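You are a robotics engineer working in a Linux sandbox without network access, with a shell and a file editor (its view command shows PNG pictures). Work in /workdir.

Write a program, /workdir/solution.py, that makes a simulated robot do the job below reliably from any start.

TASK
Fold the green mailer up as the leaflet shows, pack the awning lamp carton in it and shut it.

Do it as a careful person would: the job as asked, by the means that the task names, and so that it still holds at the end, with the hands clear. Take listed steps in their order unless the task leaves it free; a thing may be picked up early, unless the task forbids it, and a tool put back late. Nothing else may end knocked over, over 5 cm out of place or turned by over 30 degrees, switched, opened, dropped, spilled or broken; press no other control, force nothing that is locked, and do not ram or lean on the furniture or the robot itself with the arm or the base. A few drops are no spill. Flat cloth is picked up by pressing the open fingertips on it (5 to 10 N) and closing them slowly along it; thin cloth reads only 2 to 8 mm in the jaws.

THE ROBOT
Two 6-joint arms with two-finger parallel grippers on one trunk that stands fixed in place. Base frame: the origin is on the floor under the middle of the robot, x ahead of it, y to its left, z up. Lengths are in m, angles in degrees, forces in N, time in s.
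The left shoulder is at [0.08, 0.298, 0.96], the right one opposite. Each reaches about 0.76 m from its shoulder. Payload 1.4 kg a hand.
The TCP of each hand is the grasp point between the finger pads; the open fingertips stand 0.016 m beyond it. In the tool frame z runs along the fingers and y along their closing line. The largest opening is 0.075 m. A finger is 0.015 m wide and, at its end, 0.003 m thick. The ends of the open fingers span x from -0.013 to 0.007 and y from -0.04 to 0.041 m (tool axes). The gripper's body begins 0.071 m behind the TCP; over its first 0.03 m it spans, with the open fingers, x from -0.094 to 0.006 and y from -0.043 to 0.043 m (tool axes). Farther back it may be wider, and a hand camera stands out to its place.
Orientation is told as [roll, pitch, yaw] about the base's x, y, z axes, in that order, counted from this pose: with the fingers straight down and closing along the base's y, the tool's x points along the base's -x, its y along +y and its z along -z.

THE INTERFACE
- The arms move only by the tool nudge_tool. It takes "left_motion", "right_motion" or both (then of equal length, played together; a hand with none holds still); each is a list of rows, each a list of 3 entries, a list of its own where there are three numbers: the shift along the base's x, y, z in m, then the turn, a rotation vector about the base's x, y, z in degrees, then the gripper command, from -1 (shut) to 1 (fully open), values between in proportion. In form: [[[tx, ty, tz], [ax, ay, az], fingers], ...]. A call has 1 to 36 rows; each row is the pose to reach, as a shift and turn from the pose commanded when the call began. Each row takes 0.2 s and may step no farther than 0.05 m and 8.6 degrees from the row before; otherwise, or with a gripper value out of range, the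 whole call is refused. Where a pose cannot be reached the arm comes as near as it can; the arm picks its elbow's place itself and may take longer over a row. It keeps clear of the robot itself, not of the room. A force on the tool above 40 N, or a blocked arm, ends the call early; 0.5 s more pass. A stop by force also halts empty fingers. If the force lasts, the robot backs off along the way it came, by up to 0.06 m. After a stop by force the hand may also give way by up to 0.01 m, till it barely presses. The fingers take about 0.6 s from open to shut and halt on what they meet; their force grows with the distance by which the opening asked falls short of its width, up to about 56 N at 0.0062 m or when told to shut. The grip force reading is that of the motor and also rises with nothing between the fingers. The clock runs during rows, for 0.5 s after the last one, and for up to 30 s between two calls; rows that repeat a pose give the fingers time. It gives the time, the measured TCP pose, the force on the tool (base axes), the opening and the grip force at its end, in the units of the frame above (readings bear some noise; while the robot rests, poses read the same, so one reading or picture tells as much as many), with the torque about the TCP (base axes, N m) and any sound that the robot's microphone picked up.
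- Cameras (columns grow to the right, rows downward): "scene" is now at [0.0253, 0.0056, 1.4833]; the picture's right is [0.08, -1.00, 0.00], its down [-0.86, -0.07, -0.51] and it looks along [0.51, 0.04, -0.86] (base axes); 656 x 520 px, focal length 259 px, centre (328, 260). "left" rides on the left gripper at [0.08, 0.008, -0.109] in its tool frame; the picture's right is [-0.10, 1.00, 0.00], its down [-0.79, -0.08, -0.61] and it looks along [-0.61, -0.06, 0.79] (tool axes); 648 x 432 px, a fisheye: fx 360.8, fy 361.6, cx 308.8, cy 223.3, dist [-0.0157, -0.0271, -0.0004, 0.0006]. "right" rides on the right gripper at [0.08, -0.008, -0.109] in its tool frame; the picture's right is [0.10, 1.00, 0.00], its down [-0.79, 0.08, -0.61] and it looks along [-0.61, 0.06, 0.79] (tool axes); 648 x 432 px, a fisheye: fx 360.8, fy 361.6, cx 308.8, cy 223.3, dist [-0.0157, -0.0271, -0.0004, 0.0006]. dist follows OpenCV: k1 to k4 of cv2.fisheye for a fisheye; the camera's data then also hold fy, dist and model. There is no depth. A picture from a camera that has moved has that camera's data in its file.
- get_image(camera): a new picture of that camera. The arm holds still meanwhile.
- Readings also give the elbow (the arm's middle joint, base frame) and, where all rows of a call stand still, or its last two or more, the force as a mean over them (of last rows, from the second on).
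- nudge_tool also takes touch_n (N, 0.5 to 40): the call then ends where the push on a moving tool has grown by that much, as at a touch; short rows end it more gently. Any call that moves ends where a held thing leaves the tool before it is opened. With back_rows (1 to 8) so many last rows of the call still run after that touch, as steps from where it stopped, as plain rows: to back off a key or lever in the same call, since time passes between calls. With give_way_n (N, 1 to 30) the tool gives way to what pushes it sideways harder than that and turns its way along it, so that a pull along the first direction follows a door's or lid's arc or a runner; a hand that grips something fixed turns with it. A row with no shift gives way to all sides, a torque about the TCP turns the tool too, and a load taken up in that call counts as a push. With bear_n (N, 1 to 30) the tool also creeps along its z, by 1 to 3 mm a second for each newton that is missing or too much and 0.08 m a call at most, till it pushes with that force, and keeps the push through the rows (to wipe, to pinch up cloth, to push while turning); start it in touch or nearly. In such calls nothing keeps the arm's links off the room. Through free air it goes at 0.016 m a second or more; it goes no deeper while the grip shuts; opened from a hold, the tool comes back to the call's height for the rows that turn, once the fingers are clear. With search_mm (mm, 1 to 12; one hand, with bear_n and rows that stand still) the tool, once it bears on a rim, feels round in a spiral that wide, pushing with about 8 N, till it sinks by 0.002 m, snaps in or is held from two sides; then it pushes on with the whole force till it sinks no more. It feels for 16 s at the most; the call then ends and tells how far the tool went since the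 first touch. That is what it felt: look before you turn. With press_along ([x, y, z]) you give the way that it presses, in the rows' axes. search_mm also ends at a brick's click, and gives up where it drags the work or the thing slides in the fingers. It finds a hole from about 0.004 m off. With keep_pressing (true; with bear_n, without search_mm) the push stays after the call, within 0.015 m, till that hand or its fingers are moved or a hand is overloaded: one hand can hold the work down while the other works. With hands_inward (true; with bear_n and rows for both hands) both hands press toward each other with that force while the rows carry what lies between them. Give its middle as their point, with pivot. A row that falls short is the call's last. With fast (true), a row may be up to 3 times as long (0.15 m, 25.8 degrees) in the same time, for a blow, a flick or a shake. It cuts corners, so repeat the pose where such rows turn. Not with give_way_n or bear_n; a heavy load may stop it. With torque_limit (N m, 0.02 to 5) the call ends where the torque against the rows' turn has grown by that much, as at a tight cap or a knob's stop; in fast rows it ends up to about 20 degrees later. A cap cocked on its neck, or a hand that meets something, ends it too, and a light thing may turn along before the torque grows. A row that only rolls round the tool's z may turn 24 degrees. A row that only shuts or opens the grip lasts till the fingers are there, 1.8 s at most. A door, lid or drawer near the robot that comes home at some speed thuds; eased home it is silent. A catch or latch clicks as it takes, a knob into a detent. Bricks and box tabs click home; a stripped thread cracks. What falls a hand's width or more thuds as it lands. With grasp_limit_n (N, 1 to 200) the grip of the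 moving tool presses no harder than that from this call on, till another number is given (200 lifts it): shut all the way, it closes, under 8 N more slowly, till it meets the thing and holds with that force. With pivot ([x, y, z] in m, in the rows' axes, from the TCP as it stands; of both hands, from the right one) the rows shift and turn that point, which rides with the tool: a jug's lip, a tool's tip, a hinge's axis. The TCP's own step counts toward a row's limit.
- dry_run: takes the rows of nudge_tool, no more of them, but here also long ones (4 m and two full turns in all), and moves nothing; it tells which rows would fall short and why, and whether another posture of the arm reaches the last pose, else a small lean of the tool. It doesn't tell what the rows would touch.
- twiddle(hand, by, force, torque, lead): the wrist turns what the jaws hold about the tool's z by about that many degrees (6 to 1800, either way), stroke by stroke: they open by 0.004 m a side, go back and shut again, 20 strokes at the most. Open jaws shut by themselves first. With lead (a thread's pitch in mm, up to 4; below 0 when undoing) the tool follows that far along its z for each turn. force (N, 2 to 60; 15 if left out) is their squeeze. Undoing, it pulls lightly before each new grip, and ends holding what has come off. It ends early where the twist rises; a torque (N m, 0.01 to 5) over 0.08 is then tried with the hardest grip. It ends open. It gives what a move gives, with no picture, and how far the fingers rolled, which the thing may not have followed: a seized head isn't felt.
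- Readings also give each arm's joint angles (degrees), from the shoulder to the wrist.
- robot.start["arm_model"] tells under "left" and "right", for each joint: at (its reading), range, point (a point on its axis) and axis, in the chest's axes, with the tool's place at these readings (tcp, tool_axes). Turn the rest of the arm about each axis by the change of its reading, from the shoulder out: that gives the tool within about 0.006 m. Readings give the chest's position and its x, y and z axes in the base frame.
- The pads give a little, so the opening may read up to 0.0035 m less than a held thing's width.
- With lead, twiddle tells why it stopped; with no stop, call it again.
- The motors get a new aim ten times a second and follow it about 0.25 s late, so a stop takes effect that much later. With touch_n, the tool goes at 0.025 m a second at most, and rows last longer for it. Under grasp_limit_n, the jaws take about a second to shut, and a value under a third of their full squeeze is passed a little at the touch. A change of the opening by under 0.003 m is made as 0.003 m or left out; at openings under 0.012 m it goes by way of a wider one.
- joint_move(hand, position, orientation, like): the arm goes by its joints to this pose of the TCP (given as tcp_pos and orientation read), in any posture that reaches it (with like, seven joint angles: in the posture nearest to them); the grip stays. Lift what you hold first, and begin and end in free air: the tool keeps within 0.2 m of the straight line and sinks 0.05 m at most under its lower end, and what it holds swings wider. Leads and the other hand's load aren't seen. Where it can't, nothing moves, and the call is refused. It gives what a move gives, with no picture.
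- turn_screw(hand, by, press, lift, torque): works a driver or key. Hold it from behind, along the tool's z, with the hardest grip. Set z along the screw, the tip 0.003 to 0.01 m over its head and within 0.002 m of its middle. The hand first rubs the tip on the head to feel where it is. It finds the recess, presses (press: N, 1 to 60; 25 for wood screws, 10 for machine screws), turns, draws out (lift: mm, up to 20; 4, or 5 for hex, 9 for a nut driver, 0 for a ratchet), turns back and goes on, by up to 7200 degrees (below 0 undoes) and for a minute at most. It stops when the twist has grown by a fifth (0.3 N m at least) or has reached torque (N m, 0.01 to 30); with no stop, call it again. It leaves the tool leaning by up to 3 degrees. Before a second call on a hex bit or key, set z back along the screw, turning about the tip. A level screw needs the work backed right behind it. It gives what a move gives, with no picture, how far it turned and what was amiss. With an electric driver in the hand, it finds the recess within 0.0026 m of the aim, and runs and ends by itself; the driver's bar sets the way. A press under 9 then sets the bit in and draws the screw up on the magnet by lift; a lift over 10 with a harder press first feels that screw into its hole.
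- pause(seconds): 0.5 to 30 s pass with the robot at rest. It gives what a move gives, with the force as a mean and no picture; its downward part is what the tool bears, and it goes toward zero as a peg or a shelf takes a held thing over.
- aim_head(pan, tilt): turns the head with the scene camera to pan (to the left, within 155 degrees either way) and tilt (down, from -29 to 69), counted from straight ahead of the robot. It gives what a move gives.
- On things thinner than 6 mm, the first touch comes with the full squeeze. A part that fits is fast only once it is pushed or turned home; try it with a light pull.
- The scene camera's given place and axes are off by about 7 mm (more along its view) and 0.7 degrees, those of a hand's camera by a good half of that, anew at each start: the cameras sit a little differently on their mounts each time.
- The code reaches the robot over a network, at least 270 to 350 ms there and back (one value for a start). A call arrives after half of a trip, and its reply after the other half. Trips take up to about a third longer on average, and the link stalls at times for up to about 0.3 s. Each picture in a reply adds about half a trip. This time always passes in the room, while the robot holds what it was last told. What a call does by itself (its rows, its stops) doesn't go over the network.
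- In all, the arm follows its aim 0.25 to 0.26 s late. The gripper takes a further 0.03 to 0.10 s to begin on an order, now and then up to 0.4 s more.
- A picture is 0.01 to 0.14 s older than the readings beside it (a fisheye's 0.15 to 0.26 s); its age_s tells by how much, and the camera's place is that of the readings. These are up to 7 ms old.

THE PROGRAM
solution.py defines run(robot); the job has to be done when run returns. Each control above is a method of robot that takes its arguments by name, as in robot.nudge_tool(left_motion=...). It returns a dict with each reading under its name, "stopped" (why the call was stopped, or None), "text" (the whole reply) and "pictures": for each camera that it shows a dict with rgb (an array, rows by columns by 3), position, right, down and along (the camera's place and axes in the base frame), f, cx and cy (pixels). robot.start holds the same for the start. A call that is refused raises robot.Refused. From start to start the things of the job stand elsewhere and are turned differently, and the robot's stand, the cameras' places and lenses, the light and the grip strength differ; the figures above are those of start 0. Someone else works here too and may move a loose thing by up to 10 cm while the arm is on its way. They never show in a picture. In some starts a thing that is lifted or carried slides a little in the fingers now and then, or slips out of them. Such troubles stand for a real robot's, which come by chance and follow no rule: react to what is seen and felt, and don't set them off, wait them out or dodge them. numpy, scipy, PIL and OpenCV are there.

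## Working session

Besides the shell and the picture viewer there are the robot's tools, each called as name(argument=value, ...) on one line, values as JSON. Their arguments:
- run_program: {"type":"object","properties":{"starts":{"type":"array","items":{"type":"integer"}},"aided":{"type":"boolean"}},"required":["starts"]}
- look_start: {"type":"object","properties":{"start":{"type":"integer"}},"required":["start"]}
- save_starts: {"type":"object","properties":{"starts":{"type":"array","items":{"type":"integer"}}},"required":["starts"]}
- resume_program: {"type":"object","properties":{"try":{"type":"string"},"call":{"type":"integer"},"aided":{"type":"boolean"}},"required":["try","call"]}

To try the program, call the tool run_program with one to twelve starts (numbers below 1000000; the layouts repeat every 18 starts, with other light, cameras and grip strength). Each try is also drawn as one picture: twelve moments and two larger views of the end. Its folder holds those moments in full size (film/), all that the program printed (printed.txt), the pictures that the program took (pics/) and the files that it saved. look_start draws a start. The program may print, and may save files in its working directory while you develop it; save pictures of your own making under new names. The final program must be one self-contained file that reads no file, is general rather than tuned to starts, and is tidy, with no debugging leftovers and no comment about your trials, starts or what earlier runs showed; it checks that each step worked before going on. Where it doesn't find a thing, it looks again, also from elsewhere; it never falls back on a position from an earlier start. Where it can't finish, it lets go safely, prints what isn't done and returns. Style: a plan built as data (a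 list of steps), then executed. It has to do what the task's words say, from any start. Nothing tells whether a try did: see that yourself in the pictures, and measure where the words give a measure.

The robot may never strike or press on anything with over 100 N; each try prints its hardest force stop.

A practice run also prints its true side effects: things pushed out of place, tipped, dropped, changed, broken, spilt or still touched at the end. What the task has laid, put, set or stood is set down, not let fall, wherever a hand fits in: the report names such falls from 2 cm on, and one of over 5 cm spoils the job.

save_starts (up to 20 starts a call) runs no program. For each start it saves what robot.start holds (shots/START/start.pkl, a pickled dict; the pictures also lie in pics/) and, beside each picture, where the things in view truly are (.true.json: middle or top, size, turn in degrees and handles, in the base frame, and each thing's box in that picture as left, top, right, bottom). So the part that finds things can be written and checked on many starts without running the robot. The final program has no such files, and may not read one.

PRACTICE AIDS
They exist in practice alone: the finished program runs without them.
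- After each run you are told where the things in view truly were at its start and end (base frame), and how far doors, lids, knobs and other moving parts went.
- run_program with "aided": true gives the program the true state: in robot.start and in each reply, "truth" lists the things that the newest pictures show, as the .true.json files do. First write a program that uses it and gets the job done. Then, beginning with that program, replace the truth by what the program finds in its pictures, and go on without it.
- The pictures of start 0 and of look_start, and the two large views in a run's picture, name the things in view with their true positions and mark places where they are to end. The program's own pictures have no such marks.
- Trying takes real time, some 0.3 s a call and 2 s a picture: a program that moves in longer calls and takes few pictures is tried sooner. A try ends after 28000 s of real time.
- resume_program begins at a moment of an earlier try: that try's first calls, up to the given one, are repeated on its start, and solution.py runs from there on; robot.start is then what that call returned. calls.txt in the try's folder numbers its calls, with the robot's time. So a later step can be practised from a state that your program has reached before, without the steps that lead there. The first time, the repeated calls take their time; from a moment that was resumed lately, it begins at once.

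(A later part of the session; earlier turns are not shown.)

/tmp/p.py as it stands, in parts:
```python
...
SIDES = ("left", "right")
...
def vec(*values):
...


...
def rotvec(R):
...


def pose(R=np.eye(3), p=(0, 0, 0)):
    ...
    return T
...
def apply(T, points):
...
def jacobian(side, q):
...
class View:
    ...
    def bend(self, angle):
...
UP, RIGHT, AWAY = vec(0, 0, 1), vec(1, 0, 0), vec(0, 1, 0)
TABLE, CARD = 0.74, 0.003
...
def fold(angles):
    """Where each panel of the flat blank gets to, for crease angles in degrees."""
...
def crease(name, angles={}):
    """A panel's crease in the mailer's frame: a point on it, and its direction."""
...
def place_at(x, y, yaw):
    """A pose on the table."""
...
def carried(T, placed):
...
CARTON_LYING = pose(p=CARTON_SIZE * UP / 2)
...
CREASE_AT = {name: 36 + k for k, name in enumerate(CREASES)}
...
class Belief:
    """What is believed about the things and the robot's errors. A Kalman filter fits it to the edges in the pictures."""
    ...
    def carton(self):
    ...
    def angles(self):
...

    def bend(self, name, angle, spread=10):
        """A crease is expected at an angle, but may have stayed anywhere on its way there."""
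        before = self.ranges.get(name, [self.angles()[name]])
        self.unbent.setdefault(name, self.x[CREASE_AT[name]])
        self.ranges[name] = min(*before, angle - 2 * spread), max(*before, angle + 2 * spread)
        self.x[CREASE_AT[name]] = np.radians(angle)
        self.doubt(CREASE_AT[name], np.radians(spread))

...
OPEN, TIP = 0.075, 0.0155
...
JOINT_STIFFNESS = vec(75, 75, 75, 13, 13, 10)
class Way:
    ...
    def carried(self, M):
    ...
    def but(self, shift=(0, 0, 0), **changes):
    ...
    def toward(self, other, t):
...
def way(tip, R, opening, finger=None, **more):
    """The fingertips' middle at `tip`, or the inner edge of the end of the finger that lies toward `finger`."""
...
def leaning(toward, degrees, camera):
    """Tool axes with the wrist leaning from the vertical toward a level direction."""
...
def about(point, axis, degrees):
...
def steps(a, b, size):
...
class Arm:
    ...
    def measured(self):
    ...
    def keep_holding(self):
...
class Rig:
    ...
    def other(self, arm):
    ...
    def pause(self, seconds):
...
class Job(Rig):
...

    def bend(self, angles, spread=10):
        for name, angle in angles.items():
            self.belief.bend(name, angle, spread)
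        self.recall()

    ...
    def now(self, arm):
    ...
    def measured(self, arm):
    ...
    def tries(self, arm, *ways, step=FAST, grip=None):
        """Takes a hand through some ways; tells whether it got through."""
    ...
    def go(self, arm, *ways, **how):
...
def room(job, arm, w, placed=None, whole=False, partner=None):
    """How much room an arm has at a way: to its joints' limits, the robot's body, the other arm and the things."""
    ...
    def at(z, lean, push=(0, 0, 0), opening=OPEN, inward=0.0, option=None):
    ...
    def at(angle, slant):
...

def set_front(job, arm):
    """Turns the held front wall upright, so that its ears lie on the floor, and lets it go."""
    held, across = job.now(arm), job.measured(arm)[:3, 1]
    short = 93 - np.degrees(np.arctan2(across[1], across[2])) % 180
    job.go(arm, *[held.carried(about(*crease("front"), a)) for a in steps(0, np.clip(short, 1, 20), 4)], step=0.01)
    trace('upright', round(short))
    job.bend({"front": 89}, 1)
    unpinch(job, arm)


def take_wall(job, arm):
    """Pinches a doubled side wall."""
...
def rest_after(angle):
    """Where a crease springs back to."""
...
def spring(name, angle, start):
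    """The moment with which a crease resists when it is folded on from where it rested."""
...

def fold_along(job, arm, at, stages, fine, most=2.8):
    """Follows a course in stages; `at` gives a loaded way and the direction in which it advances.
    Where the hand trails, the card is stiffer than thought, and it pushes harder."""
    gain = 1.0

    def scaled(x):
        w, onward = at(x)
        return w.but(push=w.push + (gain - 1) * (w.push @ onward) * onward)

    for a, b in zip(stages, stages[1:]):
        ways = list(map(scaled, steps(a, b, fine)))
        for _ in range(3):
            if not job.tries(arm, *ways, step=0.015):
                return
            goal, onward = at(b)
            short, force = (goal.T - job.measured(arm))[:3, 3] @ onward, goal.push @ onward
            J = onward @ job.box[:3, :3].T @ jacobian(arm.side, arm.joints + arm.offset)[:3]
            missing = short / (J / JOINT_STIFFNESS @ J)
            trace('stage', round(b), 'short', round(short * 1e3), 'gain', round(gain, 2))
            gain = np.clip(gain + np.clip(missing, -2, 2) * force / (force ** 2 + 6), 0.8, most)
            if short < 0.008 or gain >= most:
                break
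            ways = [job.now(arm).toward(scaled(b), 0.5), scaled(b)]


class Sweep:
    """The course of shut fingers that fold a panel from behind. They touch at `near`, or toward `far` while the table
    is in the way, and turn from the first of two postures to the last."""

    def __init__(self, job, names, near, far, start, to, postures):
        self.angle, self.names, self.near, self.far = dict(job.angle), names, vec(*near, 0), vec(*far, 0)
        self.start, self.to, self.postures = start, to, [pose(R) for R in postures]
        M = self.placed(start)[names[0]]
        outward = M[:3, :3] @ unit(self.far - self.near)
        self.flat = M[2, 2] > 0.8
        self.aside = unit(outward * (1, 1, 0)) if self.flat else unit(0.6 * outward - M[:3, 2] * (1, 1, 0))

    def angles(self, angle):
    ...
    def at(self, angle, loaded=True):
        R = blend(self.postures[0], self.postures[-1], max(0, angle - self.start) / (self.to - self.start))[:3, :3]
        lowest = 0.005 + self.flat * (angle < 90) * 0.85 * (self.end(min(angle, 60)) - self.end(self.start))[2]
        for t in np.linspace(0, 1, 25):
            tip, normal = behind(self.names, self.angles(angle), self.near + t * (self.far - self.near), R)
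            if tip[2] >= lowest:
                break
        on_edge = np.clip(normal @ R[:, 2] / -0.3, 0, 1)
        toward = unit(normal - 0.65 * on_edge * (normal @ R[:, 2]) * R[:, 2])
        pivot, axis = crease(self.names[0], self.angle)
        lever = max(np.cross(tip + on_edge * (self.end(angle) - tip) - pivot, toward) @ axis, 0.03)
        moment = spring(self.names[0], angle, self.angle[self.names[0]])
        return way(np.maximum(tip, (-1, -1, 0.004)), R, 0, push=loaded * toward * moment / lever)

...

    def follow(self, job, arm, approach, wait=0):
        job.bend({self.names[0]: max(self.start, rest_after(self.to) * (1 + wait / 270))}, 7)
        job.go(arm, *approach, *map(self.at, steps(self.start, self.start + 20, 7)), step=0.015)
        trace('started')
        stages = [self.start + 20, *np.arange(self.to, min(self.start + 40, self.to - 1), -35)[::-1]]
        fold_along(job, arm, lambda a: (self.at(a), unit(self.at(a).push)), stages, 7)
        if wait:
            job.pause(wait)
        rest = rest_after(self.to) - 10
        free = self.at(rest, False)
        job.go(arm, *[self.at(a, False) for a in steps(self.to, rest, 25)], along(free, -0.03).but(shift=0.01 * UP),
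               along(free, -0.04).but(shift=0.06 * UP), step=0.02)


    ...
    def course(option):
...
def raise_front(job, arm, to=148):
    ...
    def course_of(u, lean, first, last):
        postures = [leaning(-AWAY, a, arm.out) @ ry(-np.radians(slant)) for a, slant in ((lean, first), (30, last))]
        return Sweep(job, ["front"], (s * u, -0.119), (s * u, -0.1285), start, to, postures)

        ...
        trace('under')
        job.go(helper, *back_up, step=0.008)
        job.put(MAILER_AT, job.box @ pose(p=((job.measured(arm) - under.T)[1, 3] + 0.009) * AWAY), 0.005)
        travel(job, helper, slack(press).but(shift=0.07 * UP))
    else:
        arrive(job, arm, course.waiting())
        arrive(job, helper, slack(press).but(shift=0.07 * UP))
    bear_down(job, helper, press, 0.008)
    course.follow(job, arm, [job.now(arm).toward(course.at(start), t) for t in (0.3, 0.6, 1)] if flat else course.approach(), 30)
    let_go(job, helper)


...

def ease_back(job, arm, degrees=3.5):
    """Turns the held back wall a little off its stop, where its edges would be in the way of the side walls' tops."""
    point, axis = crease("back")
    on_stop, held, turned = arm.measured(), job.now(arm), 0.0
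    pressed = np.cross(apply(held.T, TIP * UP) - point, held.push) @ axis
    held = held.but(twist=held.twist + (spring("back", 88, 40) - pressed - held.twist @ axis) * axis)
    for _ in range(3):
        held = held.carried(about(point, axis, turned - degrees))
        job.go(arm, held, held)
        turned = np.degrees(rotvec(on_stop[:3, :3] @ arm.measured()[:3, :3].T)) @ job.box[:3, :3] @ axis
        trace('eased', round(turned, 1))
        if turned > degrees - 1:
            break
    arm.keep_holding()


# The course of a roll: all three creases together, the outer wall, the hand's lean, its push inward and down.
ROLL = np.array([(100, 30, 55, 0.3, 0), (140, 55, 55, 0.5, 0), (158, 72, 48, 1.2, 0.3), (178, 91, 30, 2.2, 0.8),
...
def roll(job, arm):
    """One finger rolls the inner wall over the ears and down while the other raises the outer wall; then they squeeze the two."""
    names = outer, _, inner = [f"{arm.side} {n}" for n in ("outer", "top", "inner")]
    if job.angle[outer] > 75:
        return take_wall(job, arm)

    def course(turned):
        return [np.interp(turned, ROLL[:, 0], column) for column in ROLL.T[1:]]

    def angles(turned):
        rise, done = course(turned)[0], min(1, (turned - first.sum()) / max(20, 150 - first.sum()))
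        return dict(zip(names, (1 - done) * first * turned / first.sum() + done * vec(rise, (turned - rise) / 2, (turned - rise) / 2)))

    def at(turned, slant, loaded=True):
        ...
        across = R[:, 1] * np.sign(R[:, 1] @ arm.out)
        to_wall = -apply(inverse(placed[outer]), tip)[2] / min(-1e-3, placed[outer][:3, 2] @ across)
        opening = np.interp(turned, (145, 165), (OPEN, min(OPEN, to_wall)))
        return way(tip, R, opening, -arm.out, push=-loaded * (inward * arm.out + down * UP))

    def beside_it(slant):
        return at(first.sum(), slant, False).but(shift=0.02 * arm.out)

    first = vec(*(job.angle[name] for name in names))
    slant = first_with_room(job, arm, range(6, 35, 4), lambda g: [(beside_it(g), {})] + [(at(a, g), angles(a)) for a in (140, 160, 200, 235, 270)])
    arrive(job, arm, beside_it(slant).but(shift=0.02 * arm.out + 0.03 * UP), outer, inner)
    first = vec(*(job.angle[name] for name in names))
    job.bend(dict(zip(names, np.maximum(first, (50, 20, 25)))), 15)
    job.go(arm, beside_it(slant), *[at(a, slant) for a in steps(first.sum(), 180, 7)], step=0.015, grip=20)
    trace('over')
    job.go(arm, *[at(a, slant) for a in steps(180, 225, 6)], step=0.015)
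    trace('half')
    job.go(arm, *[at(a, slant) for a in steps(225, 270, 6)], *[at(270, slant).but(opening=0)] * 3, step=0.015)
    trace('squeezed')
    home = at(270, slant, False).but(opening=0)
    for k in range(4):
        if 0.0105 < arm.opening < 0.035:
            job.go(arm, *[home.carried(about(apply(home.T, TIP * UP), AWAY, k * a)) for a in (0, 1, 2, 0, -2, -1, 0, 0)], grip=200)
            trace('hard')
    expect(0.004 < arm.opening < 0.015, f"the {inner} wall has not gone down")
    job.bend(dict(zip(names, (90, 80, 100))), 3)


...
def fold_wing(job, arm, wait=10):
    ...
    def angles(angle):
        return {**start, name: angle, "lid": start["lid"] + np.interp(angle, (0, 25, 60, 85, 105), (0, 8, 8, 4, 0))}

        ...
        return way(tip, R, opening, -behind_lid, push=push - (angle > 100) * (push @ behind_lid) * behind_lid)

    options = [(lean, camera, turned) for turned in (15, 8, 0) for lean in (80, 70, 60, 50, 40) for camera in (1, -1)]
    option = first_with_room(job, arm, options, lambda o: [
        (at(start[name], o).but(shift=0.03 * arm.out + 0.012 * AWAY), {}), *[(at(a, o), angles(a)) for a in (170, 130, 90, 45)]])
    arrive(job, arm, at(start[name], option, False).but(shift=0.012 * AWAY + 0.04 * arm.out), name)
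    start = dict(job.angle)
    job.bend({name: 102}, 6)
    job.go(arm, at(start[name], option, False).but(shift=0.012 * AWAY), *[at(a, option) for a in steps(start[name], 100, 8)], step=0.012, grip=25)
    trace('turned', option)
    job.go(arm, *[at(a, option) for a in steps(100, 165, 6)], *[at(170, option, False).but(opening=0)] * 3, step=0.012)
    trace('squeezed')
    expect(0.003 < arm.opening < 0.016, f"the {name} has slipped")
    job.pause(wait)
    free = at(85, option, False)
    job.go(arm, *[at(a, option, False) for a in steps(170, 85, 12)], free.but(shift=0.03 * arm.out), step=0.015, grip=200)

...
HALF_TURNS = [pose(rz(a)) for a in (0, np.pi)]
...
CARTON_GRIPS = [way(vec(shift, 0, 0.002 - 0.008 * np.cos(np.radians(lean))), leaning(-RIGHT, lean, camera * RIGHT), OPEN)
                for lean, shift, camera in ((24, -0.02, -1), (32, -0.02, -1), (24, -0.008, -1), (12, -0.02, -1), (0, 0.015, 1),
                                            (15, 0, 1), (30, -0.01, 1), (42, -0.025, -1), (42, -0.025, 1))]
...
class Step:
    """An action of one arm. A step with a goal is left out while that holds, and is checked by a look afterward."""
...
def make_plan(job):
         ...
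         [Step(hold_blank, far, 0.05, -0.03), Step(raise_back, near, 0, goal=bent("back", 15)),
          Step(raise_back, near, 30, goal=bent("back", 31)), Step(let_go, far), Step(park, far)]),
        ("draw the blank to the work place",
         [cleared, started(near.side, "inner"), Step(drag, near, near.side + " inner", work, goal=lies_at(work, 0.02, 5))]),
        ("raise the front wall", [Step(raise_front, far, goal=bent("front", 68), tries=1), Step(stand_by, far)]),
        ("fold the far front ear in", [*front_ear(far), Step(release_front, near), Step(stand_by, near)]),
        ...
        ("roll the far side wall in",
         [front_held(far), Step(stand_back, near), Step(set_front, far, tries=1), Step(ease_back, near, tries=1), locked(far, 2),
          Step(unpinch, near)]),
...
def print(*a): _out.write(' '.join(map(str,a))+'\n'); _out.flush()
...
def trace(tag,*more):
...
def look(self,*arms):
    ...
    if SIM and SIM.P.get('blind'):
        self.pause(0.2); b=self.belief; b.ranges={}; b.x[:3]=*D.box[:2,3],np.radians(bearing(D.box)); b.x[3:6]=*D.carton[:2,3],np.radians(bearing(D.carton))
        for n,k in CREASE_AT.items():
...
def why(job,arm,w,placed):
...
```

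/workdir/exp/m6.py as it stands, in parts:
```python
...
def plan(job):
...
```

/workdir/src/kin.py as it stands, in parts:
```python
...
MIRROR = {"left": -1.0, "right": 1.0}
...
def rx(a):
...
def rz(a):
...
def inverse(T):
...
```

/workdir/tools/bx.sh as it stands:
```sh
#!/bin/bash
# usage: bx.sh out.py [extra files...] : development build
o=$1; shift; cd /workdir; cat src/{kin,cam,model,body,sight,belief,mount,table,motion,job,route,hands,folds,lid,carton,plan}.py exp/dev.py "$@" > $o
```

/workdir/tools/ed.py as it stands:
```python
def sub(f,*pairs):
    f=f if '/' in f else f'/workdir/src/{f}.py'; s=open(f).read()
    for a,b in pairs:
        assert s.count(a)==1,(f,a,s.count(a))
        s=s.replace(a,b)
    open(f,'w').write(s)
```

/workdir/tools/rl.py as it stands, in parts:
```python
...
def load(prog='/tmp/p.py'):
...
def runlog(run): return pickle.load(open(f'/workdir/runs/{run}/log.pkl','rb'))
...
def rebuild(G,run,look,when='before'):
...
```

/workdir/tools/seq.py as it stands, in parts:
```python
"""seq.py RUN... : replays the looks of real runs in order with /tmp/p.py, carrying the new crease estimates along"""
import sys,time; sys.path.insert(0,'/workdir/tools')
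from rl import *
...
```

```bash
cd /workdir
cat > /tmp/w/e2.py <<'E'
import sys; sys.path.insert(0,'/workdir/tools')
from ed import sub
sub('src/folds.py',
('''def fold_along(job, arm, at, stages, fine, most=2.8):
    """Follows a course in stages; `at` gives a loaded way and the direction in which it advances.
    Where the hand trails, the card is stiffer than thought, and it pushes harder."""
''','''def fold_along(job, arm, at, stages, fine, waits, most=2.8):
    """Follows a course in stages and waits at its end; `at` gives a loaded way and the direction in which it advances.
    Where the hand trails, the card is stiffer than thought, and it pushes harder; where the card yields, it pushes less."""
'''),
('''    for a, b in zip(stages, stages[1:]):
        ways = list(map(scaled, steps(a, b, fine)))
        for _ in range(3):
            if not job.tries(arm, *ways, step=0.015):
                return
            goal, onward = at(b)
            short, force = (goal.T - job.measured(arm))[:3, 3] @ onward, goal.push @ onward
            J = onward @ job.box[:3, :3].T @ jacobian(arm.side, arm.joints + arm.offset)[:3]
            missing = short / (J / JOINT_STIFFNESS @ J)
            trace('stage', round(b), 'short', round(short * 1e3), 'gain', round(gain, 2))
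            gain = np.clip(gain + np.clip(missing, -2, 2) * force / (force ** 2 + 6), 0.8, most)
            if short < 0.008 or gain >= most:
                break
            ways = [job.now(arm).toward(scaled(b), 0.5), scaled(b)]
''','''    def adapted(x):
        """How far the hand is short of a point of the course, and the gain that makes up for it."""
        goal, onward = at(x)
        short, force = (goal.T - job.measured(arm))[:3, 3] @ onward, goal.push @ onward
        J = onward @ job.box[:3, :3].T @ jacobian(arm.side, arm.joints + arm.offset)[:3]
        trace('stage', round(x), 'short', round(short * 1e3), 'gain', round(gain, 2))
        return short, np.clip(gain + np.clip(short / (J / JOINT_STIFFNESS @ J), -2, 2) * force / (force ** 2 + 6), 0.7, most)

    for a, b in zip(stages, stages[1:]):
        ways = list(map(scaled, steps(a, b, fine)))
        for _ in range(3):
            if not job.tries(arm, *ways, step=0.015):
                return
            short, gain = adapted(b)
            if short < 0.008 or gain >= most:
                break
            ways = [job.now(arm).toward(scaled(b), 0.5), scaled(b)]
    for wait in waits:
        job.pause(wait)
        short, gain = adapted(stages[-1])
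        gain -= 0.05 * (short < 0.002)
        job.go(arm, scaled(stages[-1]))
'''),
('''    is in the way, and turn from the first of two postures to the last."""

    def __init__(self, job, names, near, far, start, to, postures):''','''    is in the way, and turn from the first of two postures to the last. At first they may `wedge` in with some more force,
    so that the panel's edge does not slip on them."""

    def __init__(self, job, names, near, far, start, to, postures, wedge=0):'''),
("self.start, self.to, self.postures = start, to, [pose(R) for R in postures]","self.start, self.to, self.postures, self.wedge = start, to, [pose(R) for R in postures], wedge"),
('''        return way(np.maximum(tip, (-1, -1, 0.004)), R, 0, push=loaded * toward * moment / lever)''',
'''        wedging = np.interp(angle - self.start, (15, 45), (self.wedge, 0)) * self.aside
        return way(np.maximum(tip, (-1, -1, 0.004)), R, 0, push=loaded * (toward * moment / lever - wedging))'''),
('''    def follow(self, job, arm, approach, wait=0):
        job.bend({self.names[0]: max(self.start, rest_after(self.to) * (1 + wait / 270))}, 7)''','''    def follow(self, job, arm, approach, waits=()):
        job.bend({self.names[0]: max(self.start, rest_after(self.to) * (1 + sum(waits) / 270))}, 7)'''),
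('''stages, 7)
        if wait:
            job.pause(wait)
''','''stages, 7, waits)
'''),
("(s * u, -0.1285), start, to, postures)","(s * u, -0.1285), start, to, postures, 3)"),
('''    course.follow(job, arm, [job.now(arm).toward(course.at(start), t) for t in (0.3, 0.6, 1)] if flat else course.approach(), 30)
''','''    wedged = job.now(arm).but(push=5.5 * AWAY - UP)
    approach = [job.now(arm).toward(wedged, 0.5), *[wedged.toward(course.at(start), t) for t in (0, 0.3, 0.6, 1)]] if flat else course.approach()
    job.bend({side + " front ear": -14 for side in SIDES}, 14)
    course.follow(job, arm, approach, (2, 3, 5, 8, 11))
'''),
(open('src/folds.py').read().split('def ease_back')[1].split('# The course of a roll')[0].join(['def ease_back','']),
'''def set_back(job, arm, to=88.3):
    """Turns the held back wall to where neither its corners nor its ears are in the way of the side walls' tops."""
    point, axis = crease("back")
    before, held, wall = arm.measured(), job.now(arm), job.angle["back"]
    if wall > to + 1.6:
        pressed = np.cross(apply(held.T, TIP * UP) - point, held.push) @ axis
        held = held.but(twist=held.twist + 0.5 * (spring("back", to, 40) - pressed - held.twist @ axis) * axis)
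    for _ in range(3):
        if abs(job.angle["back"] - to) > 1.6:
            held = held.carried(about(point, axis, to - job.angle["back"]))
            job.go(arm, held, held)
            arm.keep_holding()
            job.bend({"back": wall + np.degrees(rotvec(arm.measured()[:3, :3] @ before[:3, :3].T)) @ job.box[:3, :3] @ axis}, 1)
            trace('back set', round(wall, 1), round(job.angle["back"], 1))


'''),
('''    if job.angle[outer] > 75:
        return take_wall(job, arm)
''',''),
('''    first = vec(*(job.angle[name] for name in names))
    job.bend(dict(zip(names, np.maximum(first, (50, 20, 25)))), 15)
''','''    first = vec(*(job.angle[name] for name in names))
    if "back" not in job.belief.fixed:
        set_back(job, job.other(arm))
    job.bend(dict(zip(names, np.maximum(first, (50, 15, 20)))), 12)
'''),
('''    trace('squeezed')
    home =''','''    trace('squeezed')
    job.bend(dict(zip(names, (50, 38, 68))), 10, surely=True)
    home ='''),
('''    job.bend(dict(zip(names, (90, 80, 100))), 3)
''',''),
)
sub('src/hands.py',
('''def set_front(job, arm):
    """Turns the held front wall upright, so that its ears lie on the floor, and lets it go."""
    held, across = job.now(arm), job.measured(arm)[:3, 1]
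    short = 93 - np.degrees(np.arctan2(across[1], across[2])) % 180
    job.go(arm, *[held.carried(about(*crease("front"), a)) for a in steps(0, np.clip(short, 1, 20), 4)], step=0.01)
    trace('upright', round(short))
    job.bend({"front": 89}, 1)
''','''def set_front(job, arm, to=88.5):
    """Turns the held front wall all but upright, so that its ears lie low, and lets it go."""
    for _ in range(3):
        held, across = job.now(arm), job.measured(arm)[:3, 1]
        short = np.clip(to - np.degrees(np.arctan2(across[1], across[2])) % 180, -20, 20)
        if abs(short) > 1:
            job.go(arm, *[held.carried(about(*crease("front"), a)) for a in steps(0, short, 4)], step=0.01)
            trace('upright', round(short, 1))
    job.bend({"front": to}, 1)
'''))
sub('src/belief.py',
('''    def bend(self, name, angle, spread=10):
        """A crease is expected at an angle, but may have stayed anywhere on its way there."""
        before = self.ranges.get(name, [self.angles()[name]])
        self.unbent.setdefault(name, self.x[CREASE_AT[name]])
''','''    def bend(self, name, angle, spread, surely):
        """A crease is expected at an angle, but may have stayed anywhere on its way there."""
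        before = self.ranges.get(name, self.angles()[name] + vec(-8, 8))
        self.unbent[name] = np.radians(angle) if surely else self.unbent.get(name, self.x[CREASE_AT[name]])
'''))
sub('src/job.py',("def bend(self, angles, spread=10):","def bend(self, angles, spread, surely=False):"),("self.belief.bend(name, angle, spread)","self.belief.bend(name, angle, spread, surely)"))
sub('src/plan.py',(" Step(ease_back, near, tries=1),",""))
sub('exp/dev.py',("b.ranges={};","b.ranges={}; b.unbent={};"))
E
python3 /tmp/w/e2.py && tools/bx.sh /tmp/p.py && cat tools/sum.sh tools/bg.sh && ls /tmp/snap | wc -l; grep -h -A7 "== fold_wing r" runs/042_start{0,2}/log.txt | cut -c1-170 | head -40
```

```text
#!/bin/bash
# usage: sum.sh prog "opts" starts... : one line per start
p=$1; o=$2; shift; shift; export OMP_NUM_THREADS=1 OPENBLAS_NUM_THREADS=1; echo "$@" | tr ' ' '\n' | xargs -P2 -I{} sh -c "python3 /workdir/sim/run.py $p {} $o > /tmp/o{}.txt 2>&1"
for s in "$@"; do python3 /workdir/tools/one.py $s /tmp/o$s.txt; done
#!/bin/bash
# usage: bg.sh "opts" starts... : own-sim batch in the background -> /tmp/batch.txt, logs /tmp/b/
cp /tmp/p.py /tmp/pb.py; o=$1; shift; rm -rf /tmp/b; mkdir -p /tmp/b
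(nice -n 19 /workdir/tools/sum.sh /tmp/pb.py "film=0 $o" "$@" > /tmp/batch.txt 2>&1; cp /tmp/o[0-9]*.txt /tmp/b/) > /dev/null 2>&1 &
231
== fold_wing r [358] 735s @351,154,-105  
    look 359 r [364,162] box[12,17]-3 carton[-3,3]+0 RFE:89/-70 
  turned (80, 1, 8) [362] 749s @349,154,-106 l[-51,-46,35]w2 r[99,93,153]w46 back=91 lid=7 RW=8
  squeezed [363] 753s @349,154,-106 l[-51,-46,35]w2 r[75,97,152]w1 RW=5
fold_wing: the right wing has slipped
    look 364 r [298,132] box[12,18]-3 carton[-3,5]-1  
== fold_wing r [366] 755s @348,154,-106  lid=2 RW=1
    look 367 r [366,151] box[12,18]-3 carton[-3,3]-1 RFE:88/-71 
  turned (80, 1, 15) [370] 765s @349,155,-106 l[-50,-46,35]w2 r[103,69,139]w51 RW=98
  squeezed [371] 769s @351,155,-105 l[-51,-46,35]w2 r[84,70,140]w6 RW=172
    look 373 r [452,159] box[13,18]-3 carton[-4,1]-1  
== stand_by r [375] 783s @351,156,-105  RW=103
== unpinch l [376] 790s @351,156,-105  
  let go [377] 792s @351,156,-105 l[-83,-34,107]w30 
--
== fold_wing r [392] 762s @367,134,-110  
    look 393 r [543,157] box[-4,-3]+2 carton[3,1]-0 RT:92/79 RI:92/100 
  turned (80, 1, 8) [396] 775s @365,134,-111 tilt(1, 0) l[-55,-71,38]w2 r[80,76,149]w46 lid=7 RW=8
  squeezed [397] 778s @365,135,-111 l[-54,-70,38]w2 r[57,80,146]w1 
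fold_wing: the right wing has slipped
    look 398 r [368,200] box[-3,-3]+2 carton[1,0]-1 RT:93/79 RI:93/100 
== fold_wing r [400] 781s @365,135,-111  lid=2 RW=2
    look 401 r [530,150] box[-3,-3]+2 carton[3,0]-1 RT:93/79 RI:93/100 
  turned (80, 1, 15) [404] 790s @365,135,-111 l[-54,-70,38]w2 r[84,50,137]w55 RW=95
  squeezed [405] 794s @367,136,-110 l[-54,-70,39]w2 r[66,56,137]w6 RW=172
    look 407 r [517,192] box[-4,-3]+2 carton[3,2]-2 RT:93/79 RI:93/100 
== stand_by r [409] 808s @367,136,-110  RW=103
== unpinch l [410] 814s @367,136,-110  
  let go [411] 816s @367,136,-110 l[-89,-59,113]w29 
```

```bash
cd /workdir; python3 - <<'E'
import sys; sys.path.insert(0,'/workdir/tools')
from ed import sub
sub('src/lid.py',('''        return {**start, name: angle, "lid": start["lid"] + np.interp(angle, (0, 25, 60, 85, 105), (0, 8, 8, 4, 0))}''',
'''        lid = [start["lid"], *max(start["lid"], 1) + vec(4, 8, 8, 4, 0)]
        return {**start, name: angle, "lid": np.interp(angle, (min(start[name], 20), min(start[name], 20) + 5, 30, 60, 85, 105), lid)}'''),
("for a in steps(start[name], 100, 8)]","for a in steps(start[name], 100, 6)]"))
E
tools/bx.sh /tmp/p.py; time tools/sum.sh /tmp/p.py "film=0 frm=11 upto=12" 0 2 5 10; grep -h -A4 "== fold_wing" /tmp/o{0,2,5,10}.txt | cut -c1-150
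```

```text
0 OK lid=-6 flap=60 LW=100 RW=102 carton [330,337,16] 50 710s |  
2 OK lid=-5 flap=57 LW=100 RW=101 carton [370,101,16] -115 737s |  
5 OK lid=-5 flap=55 LW=102 RW=103 carton [371,100,16] 108 764s |  
10 OK lid=-5 flap=54 LW=101 RW=101 carton [363,127,16] 108 758s |  
== fold_wing r [347] 661s @368,146,-109  
    look 348 r [380,217,380,219,380,219] box[0,-3]+0 carton[-6,-1]-1 r[-2,1,-1] flap:42/54 
  turned (80, 1, 15) [351] 672s @368,148,-109 l[-52,-66,34]w2 r[92,57,141]w47 lid=-1 RW=93
  squeezed [352] 675s @372,154,-108 l[-51,-66,35]w2 r[81,64,141]w4 flap=58 RW=176
    look 354 r [458,231,458,226] box[0,-3]+0 carton[-5,-1]-0 r[-3,0,-1] flap:38/60 
--
== fold_wing r [367] 689s @366,148,-109  
    look 368 r [572,135,567,190,570,134] box[2,0]-0 carton[4,-3]+0 r[-3,1,-1] flap:37/55 
  turned (80, 1, 15) [371] 700s @367,151,-109 l[-50,-66,35]w2 r[93,54,146]w47 lid=-0 flap=58 RW=91
  squeezed [372] 703s @369,157,-108 l[-50,-66,36]w2 r[82,63,146]w4 RW=176
    look 374 r [528,218,530,222] box[2,0]+0 carton[5,-2]-0 r[-3,1,-2] flap:36/57 
--
== fold_wing r [388] 716s @383,145,-109  
    look 389 r [504,217,504,217,504,217] box[0,-3]+0 carton[0,3]+0 r[-2,1,-1] flap:42/54 
  turned (80, 1, 8) [392] 728s @381,146,-108 tilt(1, 1) l[-48,-67,42]w2 r[95,54,141]w46 lid=0 flap=57 RW=93
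  squeezed [393] 731s @386,152,-107 l[-48,-67,42]w2 r[83,65,139]w4 RW=176
    look 395 r [465,266,466,267,466,267] box[0,-4]+0 carton[0,3]+0 r[-2,0,-1] flap:38/55 
--
== fold_wing r [383] 709s @366,144,-109  
    look 384 r [491,210,492,208,492,208] box[1,-4]+0 carton[0,3]+0 r[-4,0,0] flap:41/53 
  turned (80, 1, 8) [387] 721s @368,147,-108 l[-51,-66,35]w2 r[98,58,141]w46 lid=-1 RW=89
  squeezed [388] 724s @373,156,-107 l[-51,-66,36]w2 r[87,66,142]w4 RW=175
    look 390 r [441,242,440,237,440,237] box[0,-4]+0 carton[-2,3]+0 r[-3,0,-1] flap:38/54 
real	1m19.964s
user	2m19.437s
sys	0m1.964s
```

```bash
cd /workdir; for s in 0 2 3 5; do echo "--- $s"; awk '/STAGE 12/{f=1} /STAGE 13/{f=0} f' runs/042_start$s/log.txt | cut -c1-190 | head -34; done; echo; grep -B2 -A14 "== set_aside" runs/042_start3/log.txt | cut -c1-170 | head -50
```

```text
--- 0
STAGE 12 pack the carton
== pack r [378] 796s @351,156,-105  
      packing -0.007
      aside 0.028
    look 379 r [588,158] box[13,17]-3 carton[-2,0]+0 RT:93/89 
  taken [383] 806s @351,156,-105 r[363,320,17]w51 
    look 385 r [450,0] box[13,17]-3 RT:93/89 
  set [388] 815s @351,156,-105 r[367,67,16]w51 
    look 389 r [528,172] box[13,18]-3 carton[2,-1]-0 RT:93/89 
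== pack r [391] 817s @351,156,-105  
      packing -0.006
      aside 0.028
    look 392 r [517,167] box[13,18]-3 carton[0,-1]-0 RT:93/89 
  taken [396] 827s @351,156,-105 r[362,69,14]w51 
    look 398 r [452,14] box[13,18]-3 RFE:87/-70 RT:93/89 
  set [401] 834s @351,156,-105 r[368,66,14]w51 
    look 402 r [534,171] box[13,18]-3 carton[1,0]-1 RT:93/89 
== pack r [404] 836s @351,156,-105  
      packing -0.006
      aside 0.028
    look 405 r [535,171] box[12,18]-3 carton[0,-1]-1 RT:93/89 
  taken [409] 846s @351,156,-105 r[366,69,14]w51 
    look 411 r [450,7] box[12,18]-3 RT:93/89 
  set [414] 853s @351,156,-105 r[367,68,14]w51 
    look 415 r [528,171] box[12,18]-3 carton[2,0]-1 RT:93/89 
== pack r [417] 855s @351,156,-105  
      packing -0.005
      aside 0.028
    look 418 r [519,172] box[12,18]-3 carton[1,-1]-1 RT:93/89 
  taken [422] 865s @351,156,-105 r[364,68,12]w51 
    look 424 r [449,6] box[12,18]-3 RT:93/89 
  set [427] 872s @351,156,-105 r[368,68,13]w51 
    look 428 r [530,172] box[12,18]-3 carton[2,-2]-1 RT:93/89 
== pack r [430] 874s @351,156,-105  
--- 2
STAGE 12 pack the carton
== pack r [412] 821s @367,136,-110  
      packing -0.006
      aside 0.026
    look 413 r [522,154] box[-4,-4]+2 carton[2,3]-0 RT:93/79 RI:93/100 
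  taken [417] 830s @367,136,-110 r[345,82,9]w52 
    look 419 r [468,0] box[-4,-4]+2 RT:93/79 RI:93/100 
  set [422] 838s @367,136,-110 r[349,77,8]w52 
    look 423 r [557,156] box[-4,-3]+2 carton[2,2]-1 RT:93/79 RI:93/100 
== pack r [425] 840s @367,136,-110  
      packing -0.006
      aside 0.029
    look 426 r [554,162] box[-4,-3]+2 carton[3,2]-1 RT:93/79 RI:93/100 
  taken [430] 848s @367,136,-110 r[348,78,8]w51 
    look 432 r [470,2] box[-4,-3]+2 RT:93/79 RI:93/100 
  set [435] 856s @367,136,-110 r[349,77,8]w51 
    look 436 r [549,166] box[-4,-3]+2 carton[2,2]-2 RT:93/79 RI:93/100 
== pack r [438] 858s @367,136,-110  
      packing -0.006
      aside 0.029
    look 439 r [541,163] box[-4,-3]+2 carton[3,3]-2 RT:93/79 RI:93/100 
  taken [443] 867s @367,136,-110 r[348,79,8]w51 
    look 445 r [462,2] box[-4,-3]+2 RT:93/79 RI:93/100 
  set [448] 874s @367,136,-110 r[349,76,8]w51 
    look 449 r [545,166] box[-4,-3]+2 carton[2,2]-1 RT:93/79 RI:93/100 
== pack r [451] 876s @367,136,-110  
      packing -0.006
      aside 0.028
    look 452 r [546,170] box[-5,-3]+2 carton[3,3]-1 RT:93/79 RI:93/100 
  taken [456] 885s @367,136,-110 r[349,76,8]w51 
    look 458 r [463,3] box[-5,-3]+2 RT:93/79 RI:93/100 
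  set [461] 892s @367,136,-110 r[349,76,8]w51 
    look 462 r [548,163] box[-4,-3]+2 carton[2,2]-1 RT:93/79 RI:93/100 
== pack r [464] 894s @367,136,-110  
--- 3
--- 5
STAGE 12 pack the carton
== pack r [433] 890s @365,145,-108  
      packing -0.007
      aside 0.01
    look 434 r [567,259] box[4,3]-1 carton[0,-2]+1 LI:90/86 
  taken [438] 900s @365,145,-108 r[428,82,8]w51 
    look 440 r [441,161] box[4,3]-1 LI:90/86 
  set [443] 909s @365,145,-108 r[403,74,9]w51 
    look 444 r [549,289] box[4,3]-1 carton[1,-1]+0 LI:90/86 
== pack r [446] 911s @365,145,-108  
      packing -0.009
      aside 0.012
    look 447 r [498,186] box[4,3]-1 carton[1,-1]+1 LI:90/86 
  taken [451] 921s @365,145,-108 r[397,75,10]w54 
   TEXT 452 stopped in row 3 (right hand): the held thing left the tool
pack: the carton has slipped from the jaws
    look 453 r [554,274] box[3,3]-1 carton[2,-1]+0 LI:90/86 
== pack r [455] 926s @365,145,-108  
      packing -0.01
      aside 0.011
    look 456 r [522,209] box[3,3]-1 carton[2,-1]+0 LI:90/86 
  taken [460] 937s @365,145,-108 r[393,74,9]w51 
    look 462 r [433,228] box[3,3]-1 LI:90/86 
  set [465] 944s @365,145,-108 r[376,65,7]w51 
    look 466 r [531,283] box[3,3]-1 carton[2,-1]+0 LI:90/86 
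== pack r [468] 946s @365,145,-108  
      packing -0.01
      aside 0.011
    look 469 r [492,230] box[3,3]-1 carton[2,-1]+1 LI:90/86 
  taken [473] 956s @365,145,-108 r[370,67,9]w54 
   TEXT 474 stopped in row 3 (right hand): the held thing left the tool
pack: the carton has slipped from the jaws
    look 475 r [535,322] box[3,3]-1 carton[2,0]-1 LI:90/86 
== pack r [477] 962s @365,145,-108  

      plan left right 0.2 [(0.37, 0.17, -90), (0.41, 0.17, -90)]
STAGE 0 lay the blank out and start its side panels
== set_aside r [10] 19s @388,231,-101  
      aside 0.018
    look 11 r [455,222] box[-4,-1]+1 carton[-1,-2]-1  
  taken [15] 31s @388,231,-101 r[197,272,19]w58 
   TEXT 16 stopped in row 3 (right hand): the held thing left the tool
set_aside: the carton has slipped from the jaws
    look 17 r [468,244] box[-5,-1]+1 carton[-3,-2]-1  
== set_aside r [19] 37s @388,231,-101  
      aside 0.019
    look 20 r [464,219] box[-5,-1]+1 carton[-3,-1]-1  
  taken [24] 46s @388,231,-101 r[207,266,19]w58 
    look 26 r [345,0] box[-5,-1]+1  
  set [29] 57s @388,231,-101 r[452,18,12]w52 
    look 30 r [420,139] box[-3,0]+1 carton[0,-3]-1  
== park r [32] 59s @388,231,-101  
== pry l left back ear [33] 65s @388,231,-101  
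    look 34 l [507,152] box[-4,-1]+1 carton[-3,-3]-1  
    look 37 l [501,146] box[-4,-1]+1 carton[-3,-3]-1  
  landed [40] 74s @388,231,-101 l[-137,92,1]w75 
  caught 11 38 0 [42] 78s @388,230,-100 l[-139,96,4]w60 LBE=5
  tilted [43] 80s @388,229,-101 l[-131,93,21]w55 LBE=40
    look 44 l [506,154] box[-5,-1]+1 carton[1,0]-0  
```

```bash
cd /workdir; cat > /tmp/w/pk.py <<'E'
import sys; sys.path.insert(0,'/workdir/tools')
from rl import *
G=load(); globals().update({k:G[k] for k in 'pose rz MIRROR CARD CARTON_LYING CARTON_GRIPS HALF_TURNS inverse fold room why UP best_of'.split()})
for run,c in (('042_start5',451),('042_start3',15)):
    for e in runlog(run)['log']:
        if c-1<=e['call']<=c+2 and 'right_opening' in e['r']:
            t=[t for t in e['r']['truth'] if 'carton' in t['name']]; print(e['call'],e['r']['right_opening'],e['r']['right_gripper_force'],e['r']['right_orientation'],e['r']['right_tcp_pos'],e['r']['stopped'],[(x['centre'],x['yaw'],x['tilt']) for x in t])
for run,c in (('042_start0',389),('042_start2',423),('042_start5',444)):
    look=min(runlog(run)['looks'],key=lambda l:abs(l['call']-c)); job=rebuild(G,run,look,'after'); arm=job.arms['right']; placed=fold(job.angle); print(run,{G['ABBR'][k]:round(v) for k,v in job.angle.items() if k in('lid','flap','left wing','right wing')})
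    rows=[]
    for gi,grip in enumerate(CARTON_GRIPS):
        takes=[grip.carried(inverse(job.box)@job.carton@H) for H in HALF_TURNS]; tr=max(min(room(job,arm,w.but(shift=h*UP),placed) for h in(0,.06)) for w in takes)
        for turned,v in ((0,-0.004),(0,-0.01),(9,-0.005),(18,0)):
            for H in HALF_TURNS:
                w=grip.but(opening=0.062).carried(pose(rz(-np.radians(turned)),(0,v,CARD))@CARTON_LYING@H)
                r=[room(job,arm,w.but(shift=h*UP),placed) for h in(0,.06)]; rows.append((round(min(r)*1e3),gi,turned,v,round(tr*1e3),why(job,arm,w.but(shift=0.06*np.argmin(r)*UP),placed)))
    for r in sorted(rows,key=lambda r:-r[0])[:6]: print('  ',r)
E
OMP_NUM_THREADS=1 python3 /tmp/w/pk.py; cat src/body.py
```

```text
450 0.0749 0.1 [1.0, -24.3, -15.6] [0.3093, -0.2472, 0.7646] None [([0.34, -0.254, 0.756], 1.0, 0)]
451 0.0539 10.6 [1.4, -25.1, -15.6] [0.3128, -0.2464, 0.7654] None [([0.34, -0.253, 0.756], -7.0, 0)]
452 0.029 0.0 [1.4, -25.2, -15.6] [0.316, -0.2458, 0.8178] stopped in row 3 (right hand): the held thing left the tool; the commanded pose is now the measured one [([0.341, -0.251, 0.756], -14.0, 0)]
453 0.0444 0.1 [2.3, -25.8, -15.8] [0.2967, -0.2387, 0.883] None [([0.341, -0.251, 0.756], -14.0, 0)]
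14 0.075 0.1 [14.4, -30.2, -4.3] [0.6069, -0.0312, 0.7686] None [([0.63, -0.025, 0.756], -13.0, 0)]
15 0.058 7.5 [14.6, -30.5, -4.7] [0.6074, -0.029, 0.7672] None [([0.631, -0.03, 0.756], -10.0, 0)]
16 0.0335 0.1 [13.1, -28.2, -4.0] [0.6006, -0.0335, 0.8013] stopped in row 3 (right hand): the held thing left the tool; the commanded pose is now the measured one [([0.623, -0.033, 0.756], -8.0, 0)]
17 0.0495 0.1 [12.5, -27.0, -3.9] [0.5732, -0.0435, 0.8522] None [([0.623, -0.033, 0.756], -8.0, 0)]
042_start0 {'lid': 2, 'flap': 48, 'LW': 102, 'RW': 103}
   (-6, 7, 18, 0, 28, {'q': [58, 33, 15, -93, -1, 1], 'body': 72, 'arm': 177, 'leaf': 348, 'card': (-6, 'RW', 9)})
   (-11, 1, 18, 0, 31, {'q': [58, 47, 3, -84, -2, 1], 'body': 80, 'arm': 163, 'leaf': 325, 'card': (-11, 'flap', 18)})
   (-12, 7, 9, -0.005, 28, {'q': [56, 42, 18, -104, -9, -7], 'body': 93, 'arm': 193, 'leaf': 334, 'card': (-12, 'flap', 18)})
   (-19, 1, 9, -0.005, 31, {'q': [57, 46, 3, -84, -7, -8], 'body': 98, 'arm': 168, 'leaf': 328, 'card': (-19, 'flap', 18)})
   (-20, 0, 18, 0, 32, {'q': [58, 52, -11, -68, -2, 1], 'body': 85, 'arm': 137, 'leaf': 316, 'card': (-20, 'flap', 18)})
   (-21, 3, 0, -0.01, 34, {'q': [58, 64, -37, -42, -6, -16], 'body': 114, 'arm': 101, 'leaf': 318, 'card': (-21, 'flap', 19)})
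042_start2 {'lid': 1, 'flap': 49, 'LW': 103, 'RW': 104}
   (-6, 7, 18, 0, 28, {'q': [54, 43, 17, -100, 0, 3], 'body': 83, 'arm': 185, 'leaf': 334, 'card': (-6, 'front', 4)})
   (-9, 1, 18, 0, 31, {'q': [54, 47, 2, -80, 0, 3], 'body': 92, 'arm': 163, 'leaf': 319, 'card': (-9, 'flap', 18)})
   (-10, 7, 9, -0.005, 28, {'q': [52, 34, 15, -89, -7, -6], 'body': 102, 'arm': 185, 'leaf': 343, 'card': (-10, 'RW', 9)})
   (-17, 1, 9, -0.005, 31, {'q': [53, 47, 2, -79, -6, -6], 'body': 109, 'arm': 167, 'leaf': 322, 'card': (-17, 'flap', 18)})
   (-18, 0, 18, 0, 32, {'q': [54, 53, -11, -64, -1, 3], 'body': 99, 'arm': 136, 'leaf': 309, 'card': (-18, 'flap', 18)})
   (-19, 3, 0, -0.01, 34, {'q': [54, 66, -38, -37, -5, -14], 'body': 138, 'arm': 100, 'leaf': 309, 'card': (-19, 'flap', 19)})
042_start5 {'lid': 1, 'flap': 52, 'LW': 102, 'RW': 102}
   (-7, 7, 18, 0, -18, {'q': [56, 34, 15, -93, 2, 4], 'body': 76, 'arm': 186, 'leaf': 245, 'card': (-7, 'RW', 9)})
   (-9, 1, 18, 0, -3, {'q': [56, 47, 2, -83, 1, 5], 'body': 84, 'arm': 171, 'leaf': 226, 'card': (-9, 'flap', 18)})
   (-12, 7, 9, -0.005, -18, {'q': [55, 34, 15, -93, -6, -4], 'body': 95, 'arm': 194, 'leaf': 244, 'card': (-12, 'RW', 9)})
   (-17, 1, 9, -0.005, -3, {'q': [55, 47, 2, -83, -4, -4], 'body': 101, 'arm': 175, 'leaf': 225, 'card': (-17, 'flap', 18)})
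   (-19, 0, 18, 0, 7, {'q': [56, 52, -11, -67, 1, 5], 'body': 90, 'arm': 145, 'leaf': 217, 'card': (-19, 'flap', 18)})
   (-20, 3, 0, -0.01, 28, {'q': [56, 65, -38, -41, -3, -12], 'body': 130, 'arm': 108, 'leaf': 215, 'card': (-20, 'flap', 18)})


# An arm as balls: (frame, centre, radius). Frames: finger (y from the pad's face), tool, wrist link, forearm.
BALLS = [("finger", (0, 0.001, 0.012), 0.007), ("finger", (-0.002, 0.003, -0.009), 0.011),
         ("finger", (-0.034, 0.012, -0.036), 0.012), ("finger", (-0.087, 0.017, -0.062), 0.012),
         ("finger", (0, 0.016, -0.053), 0.012), ("finger", (-0.06, 0.014, -0.05), 0.012),
         ("finger", (-0.016, 0.007, -0.02), 0.01), ("finger", (0, 0.008, -0.032), 0.011), ("tool", (-0.003, 0.036, -0.075), 0.012),
         ("tool", (-0.003, -0.036, -0.075), 0.012), ("tool", (-0.085, 0.036, -0.08), 0.012),
         ("tool", (-0.085, -0.036, -0.08), 0.012), ("tool", (-0.044, 0, -0.112), 0.033),
         ("tool", (-0.044, 0, -0.168), 0.036), ("tool", (-0.09, 0, -0.102), 0.016), ("tool", (0.012, 0, -0.116), 0.013),
         ("tool", (0.05, 0, -0.116), 0.013), ("tool", (0.089, 0, -0.12), 0.021), ("wrist", (0.074, 0, 0), 0.036),
         ("wrist", (0.071, 0, 0.025), 0.034), ("wrist", (0.005, 0, 0.072), 0.053), ("forearm", (-0.06, 0, -0.023), 0.035),
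         ("forearm", (-0.13, 0, -0.035), 0.038), ("forearm", (-0.2, 0, -0.05), 0.04)]
PLATFORM = vec(-0.3, -0.436, 0.784), vec(0.158, 0.436, 0.865)
BALL_FRAME = np.array([{"wrist": 1, "forearm": 2}.get(f, 0) for f, _, _ in BALLS] + [0] * 8)
BALL_CENTRE = np.array([c for _, c, _ in BALLS] + [vec(*c) * (1, -1, 1) for _, c, _ in BALLS[:8]])
BALL_RADIUS = np.array([r for _, _, r in BALLS + BALLS[:8]])
BALL_SPREAD = np.outer([0.5] * 8 + [0] * (len(BALLS) - 8) + [-0.5] * 8, vec(0, 1, 0))
WORKING = np.where(BALL_SPREAD[:, 1] == 0, 0, np.where(BALL_CENTRE[:, 2] < -0.03, 0.006, 1))


def balls(side, q, opening):
    T, points, _ = chain(side, q)
    frames = np.array([T, pose(rz(q[0]) @ ry(q[1:4].sum()), points[4]), pose(rz(q[0]) @ ry(q[1:3].sum()), points[3])])
    F = frames[BALL_FRAME]
    return np.einsum("nij,nj->ni", F[:, :3, :3], BALL_CENTRE + opening * BALL_SPREAD) + F[:, :3, 3]


def body_clearance(side, centres):
    """Room between an arm's balls and the robot's platform and that arm's own foot."""
    outside = np.maximum(PLATFORM[0] - centres, centres - PLATFORM[1])
    platform = np.linalg.norm(np.maximum(outside, 0), axis=1) + np.minimum(outside.max(1), 0)
    foot = np.linalg.norm(centres[:, :2] - arm_base(side)[:2], axis=1) - 0.08 + 9 * (centres[:, 2] > 1.03)
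    return (np.minimum(platform, foot) - BALL_RADIUS).min()


def arm_clearance(a, b):
    return (np.linalg.norm(a[:, None] - b, axis=2) - BALL_RADIUS[:, None] - BALL_RADIUS).min()
```

```bash
cd /workdir; cat > /tmp/w/pk2.py <<'E'
import sys; sys.path.insert(0,'/workdir/tools')
from rl import *
import itertools
G=load(); globals().update({k:G[k] for k in 'pose rz rx MIRROR CARD CARTON_LYING HALF_TURNS inverse fold room why UP best_of way vec leaning RIGHT OPEN place_at'.split()})
run,c='042_start2',423
look=min(runlog(run)['looks'],key=lambda l:abs(l['call']-c)); job=rebuild(G,run,look,'after'); arm=job.arms['right']; job.belief.carton_on_table=False
for yaw,lid in ((-108,1),(-108,-8),(-95,1),(-85,1)):
    job.box=place_at(0.37,0.14,yaw); placed=fold({**job.angle,'lid':lid}); rows=[]
    for lean,shift,cam,turned,v,tilt in itertools.product((12,24,32,42,50),(-0.035,-0.02,0),(-1,1),(0,10,18,26),(0,-0.008,-0.016),(0,10)):
        if abs(v)+0.065*np.sin(np.radians(turned))+0.026>0.056: continue
        grip=way(vec(shift,0,0.002-0.008*np.cos(np.radians(lean))),leaning(-RIGHT,lean,cam*RIGHT),0.062)
        w=grip.carried(pose(rz(-np.radians(turned)),(0,v,CARD+0.026*np.sin(np.radians(tilt))))@CARTON_LYING@pose(rx(np.radians(tilt)))@HALF_TURNS[1])
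        r=[room(job,arm,w.but(shift=h*UP),placed) for h in(0,.03,.06)]; rows.append((round(min(r)*1e3),lean,shift,cam,turned,v,tilt,w.but(shift=0.03*np.argmin(r)*UP)))
    print(yaw,lid)
    for tilt in (0,10):
        for r in sorted((r for r in rows if r[6]==tilt),key=lambda r:-r[0])[:3]: print('  ',r[:-1],why(job,arm,r[-1],placed)['card'])
E
OMP_NUM_THREADS=1 python3 /tmp/w/pk2.py; grep -h -A12 "STAGE 12" runs/042_start1/log.txt | cut -c1-150; grep -h "packed\|END" runs/042_start{0,1,2}/log.txt | cut -c1-200
```

```text
-108 1
   (-1, 32, -0.02, -1, 18, -0.008, 0) (-1, 'RW', 9)
   (-1, 32, -0.02, -1, 26, 0, 0) (-1, 'RW', 9)
   (-3, 42, -0.02, -1, 18, -0.008, 0) (-3, 'RW', 9)
   (4, 12, -0.035, -1, 10, 0, 10) (4, 'front', 4)
   (4, 12, -0.02, -1, 18, 0, 10) (4, 'flap', 18)
   (3, 12, -0.035, -1, 18, 0, 10) (3, 'front', 7)
-108 -8
   (6, 24, -0.02, -1, 18, 0, 0) (6, 'front', 4)
   (6, 24, 0, -1, 10, -0.008, 0) (6, 'flap', 18)
   (6, 32, 0, -1, 18, 0, 0) (6, 'front', 4)
   (7, 12, -0.035, -1, 0, 0, 10) (7, 'front', 4)
   (7, 12, -0.02, -1, 0, 0, 10) (7, 'front', 4)
   (5, 12, -0.02, -1, 10, 0, 10) (5, 'front', 4)
-95 1
   (-4, 42, -0.035, -1, 26, 0, 0) (-4, 'front', 7)
   (-4, 42, -0.02, -1, 18, -0.008, 0) (-4, 'flap', 18)
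   (-4, 42, -0.02, -1, 26, 0, 0) (-4, 'RW', 28)
   (1, 24, -0.02, -1, 10, -0.008, 10) (1, 'flap', 18)
   (1, 24, -0.02, -1, 26, 0, 10) (1, 'front', 4)
   (1, 24, 0, -1, 18, -0.008, 10) (1, 'front', 4)
-85 1
   (-4, 42, -0.035, -1, 26, 0, 0) (-4, 'front', 7)
   (-4, 50, -0.035, -1, 18, 0, 0) (-4, 'RI', 28)
   (-4, 50, -0.02, -1, 26, 0, 0) (-4, 'RW', 28)
   (0, 32, -0.02, -1, 26, 0, 10) (0, 'front', 7)
   (0, 42, 0, -1, 18, -0.008, 10) (0, 'front', 4)
   (-1, 32, 0, -1, 18, -0.008, 10) (-1, 'front', 4)
STAGE 12 pack the carton
== pack r [384] 786s @374,-136,-70  
      packing -0.008
      aside 0.03
    look 385 r [600,138] box[2,-8]-1 carton[2,3]-1 LFE:88/-69 LI:93/86 
  taken [389] 796s @374,-136,-70 r[460,-88,13]w51 
    look 391 r [447,0] box[2,-8]-1 LFE:88/-69 
  set [394] 805s @374,-136,-70 r[324,-207,12]w51 
    look 395 r [563,153] box[2,-8]-1 carton[1,2]-1 LFE:87/-69 
== pack r [397] 807s @374,-136,-70  
      packing -0.007
      aside 0.028
    look 398 r [557,150] box[2,-8]-1 carton[1,2]-0 LFE:87/-69 
  packed 0.63 [7. 7.] [443] 905s @353,148,-101  lid=-1 RW=87
The mailer is folded, packed and shut.
END front=89 LO=90 RO=90 back=91 LI=87 RI=91 LW=103 lid=92 RW=89 flap=88 carton [-1,15,19] 160 1003s
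  packed 0.77 [ 9. 10.] [450] 894s @379,-138,-66  RW=88 lid=-0
The mailer is folded, packed and shut.
END RI=89 LI=86 front=89 LO=90 RW=89 RO=90 back=91 LW=103 lid=91 flap=89 carton [1,4,19] -21 987s
  packed 0.64 [ 8. 10.] [477] 924s @369,128,-105  front=89 lid=-1 RW=85
The mailer is folded, packed and shut.
END LO=90 LI=89 back=91 front=89 LW=103 lid=92 RO=90 RI=100 flap=88 RW=89 carton [0,15,20] -18 1019s
```

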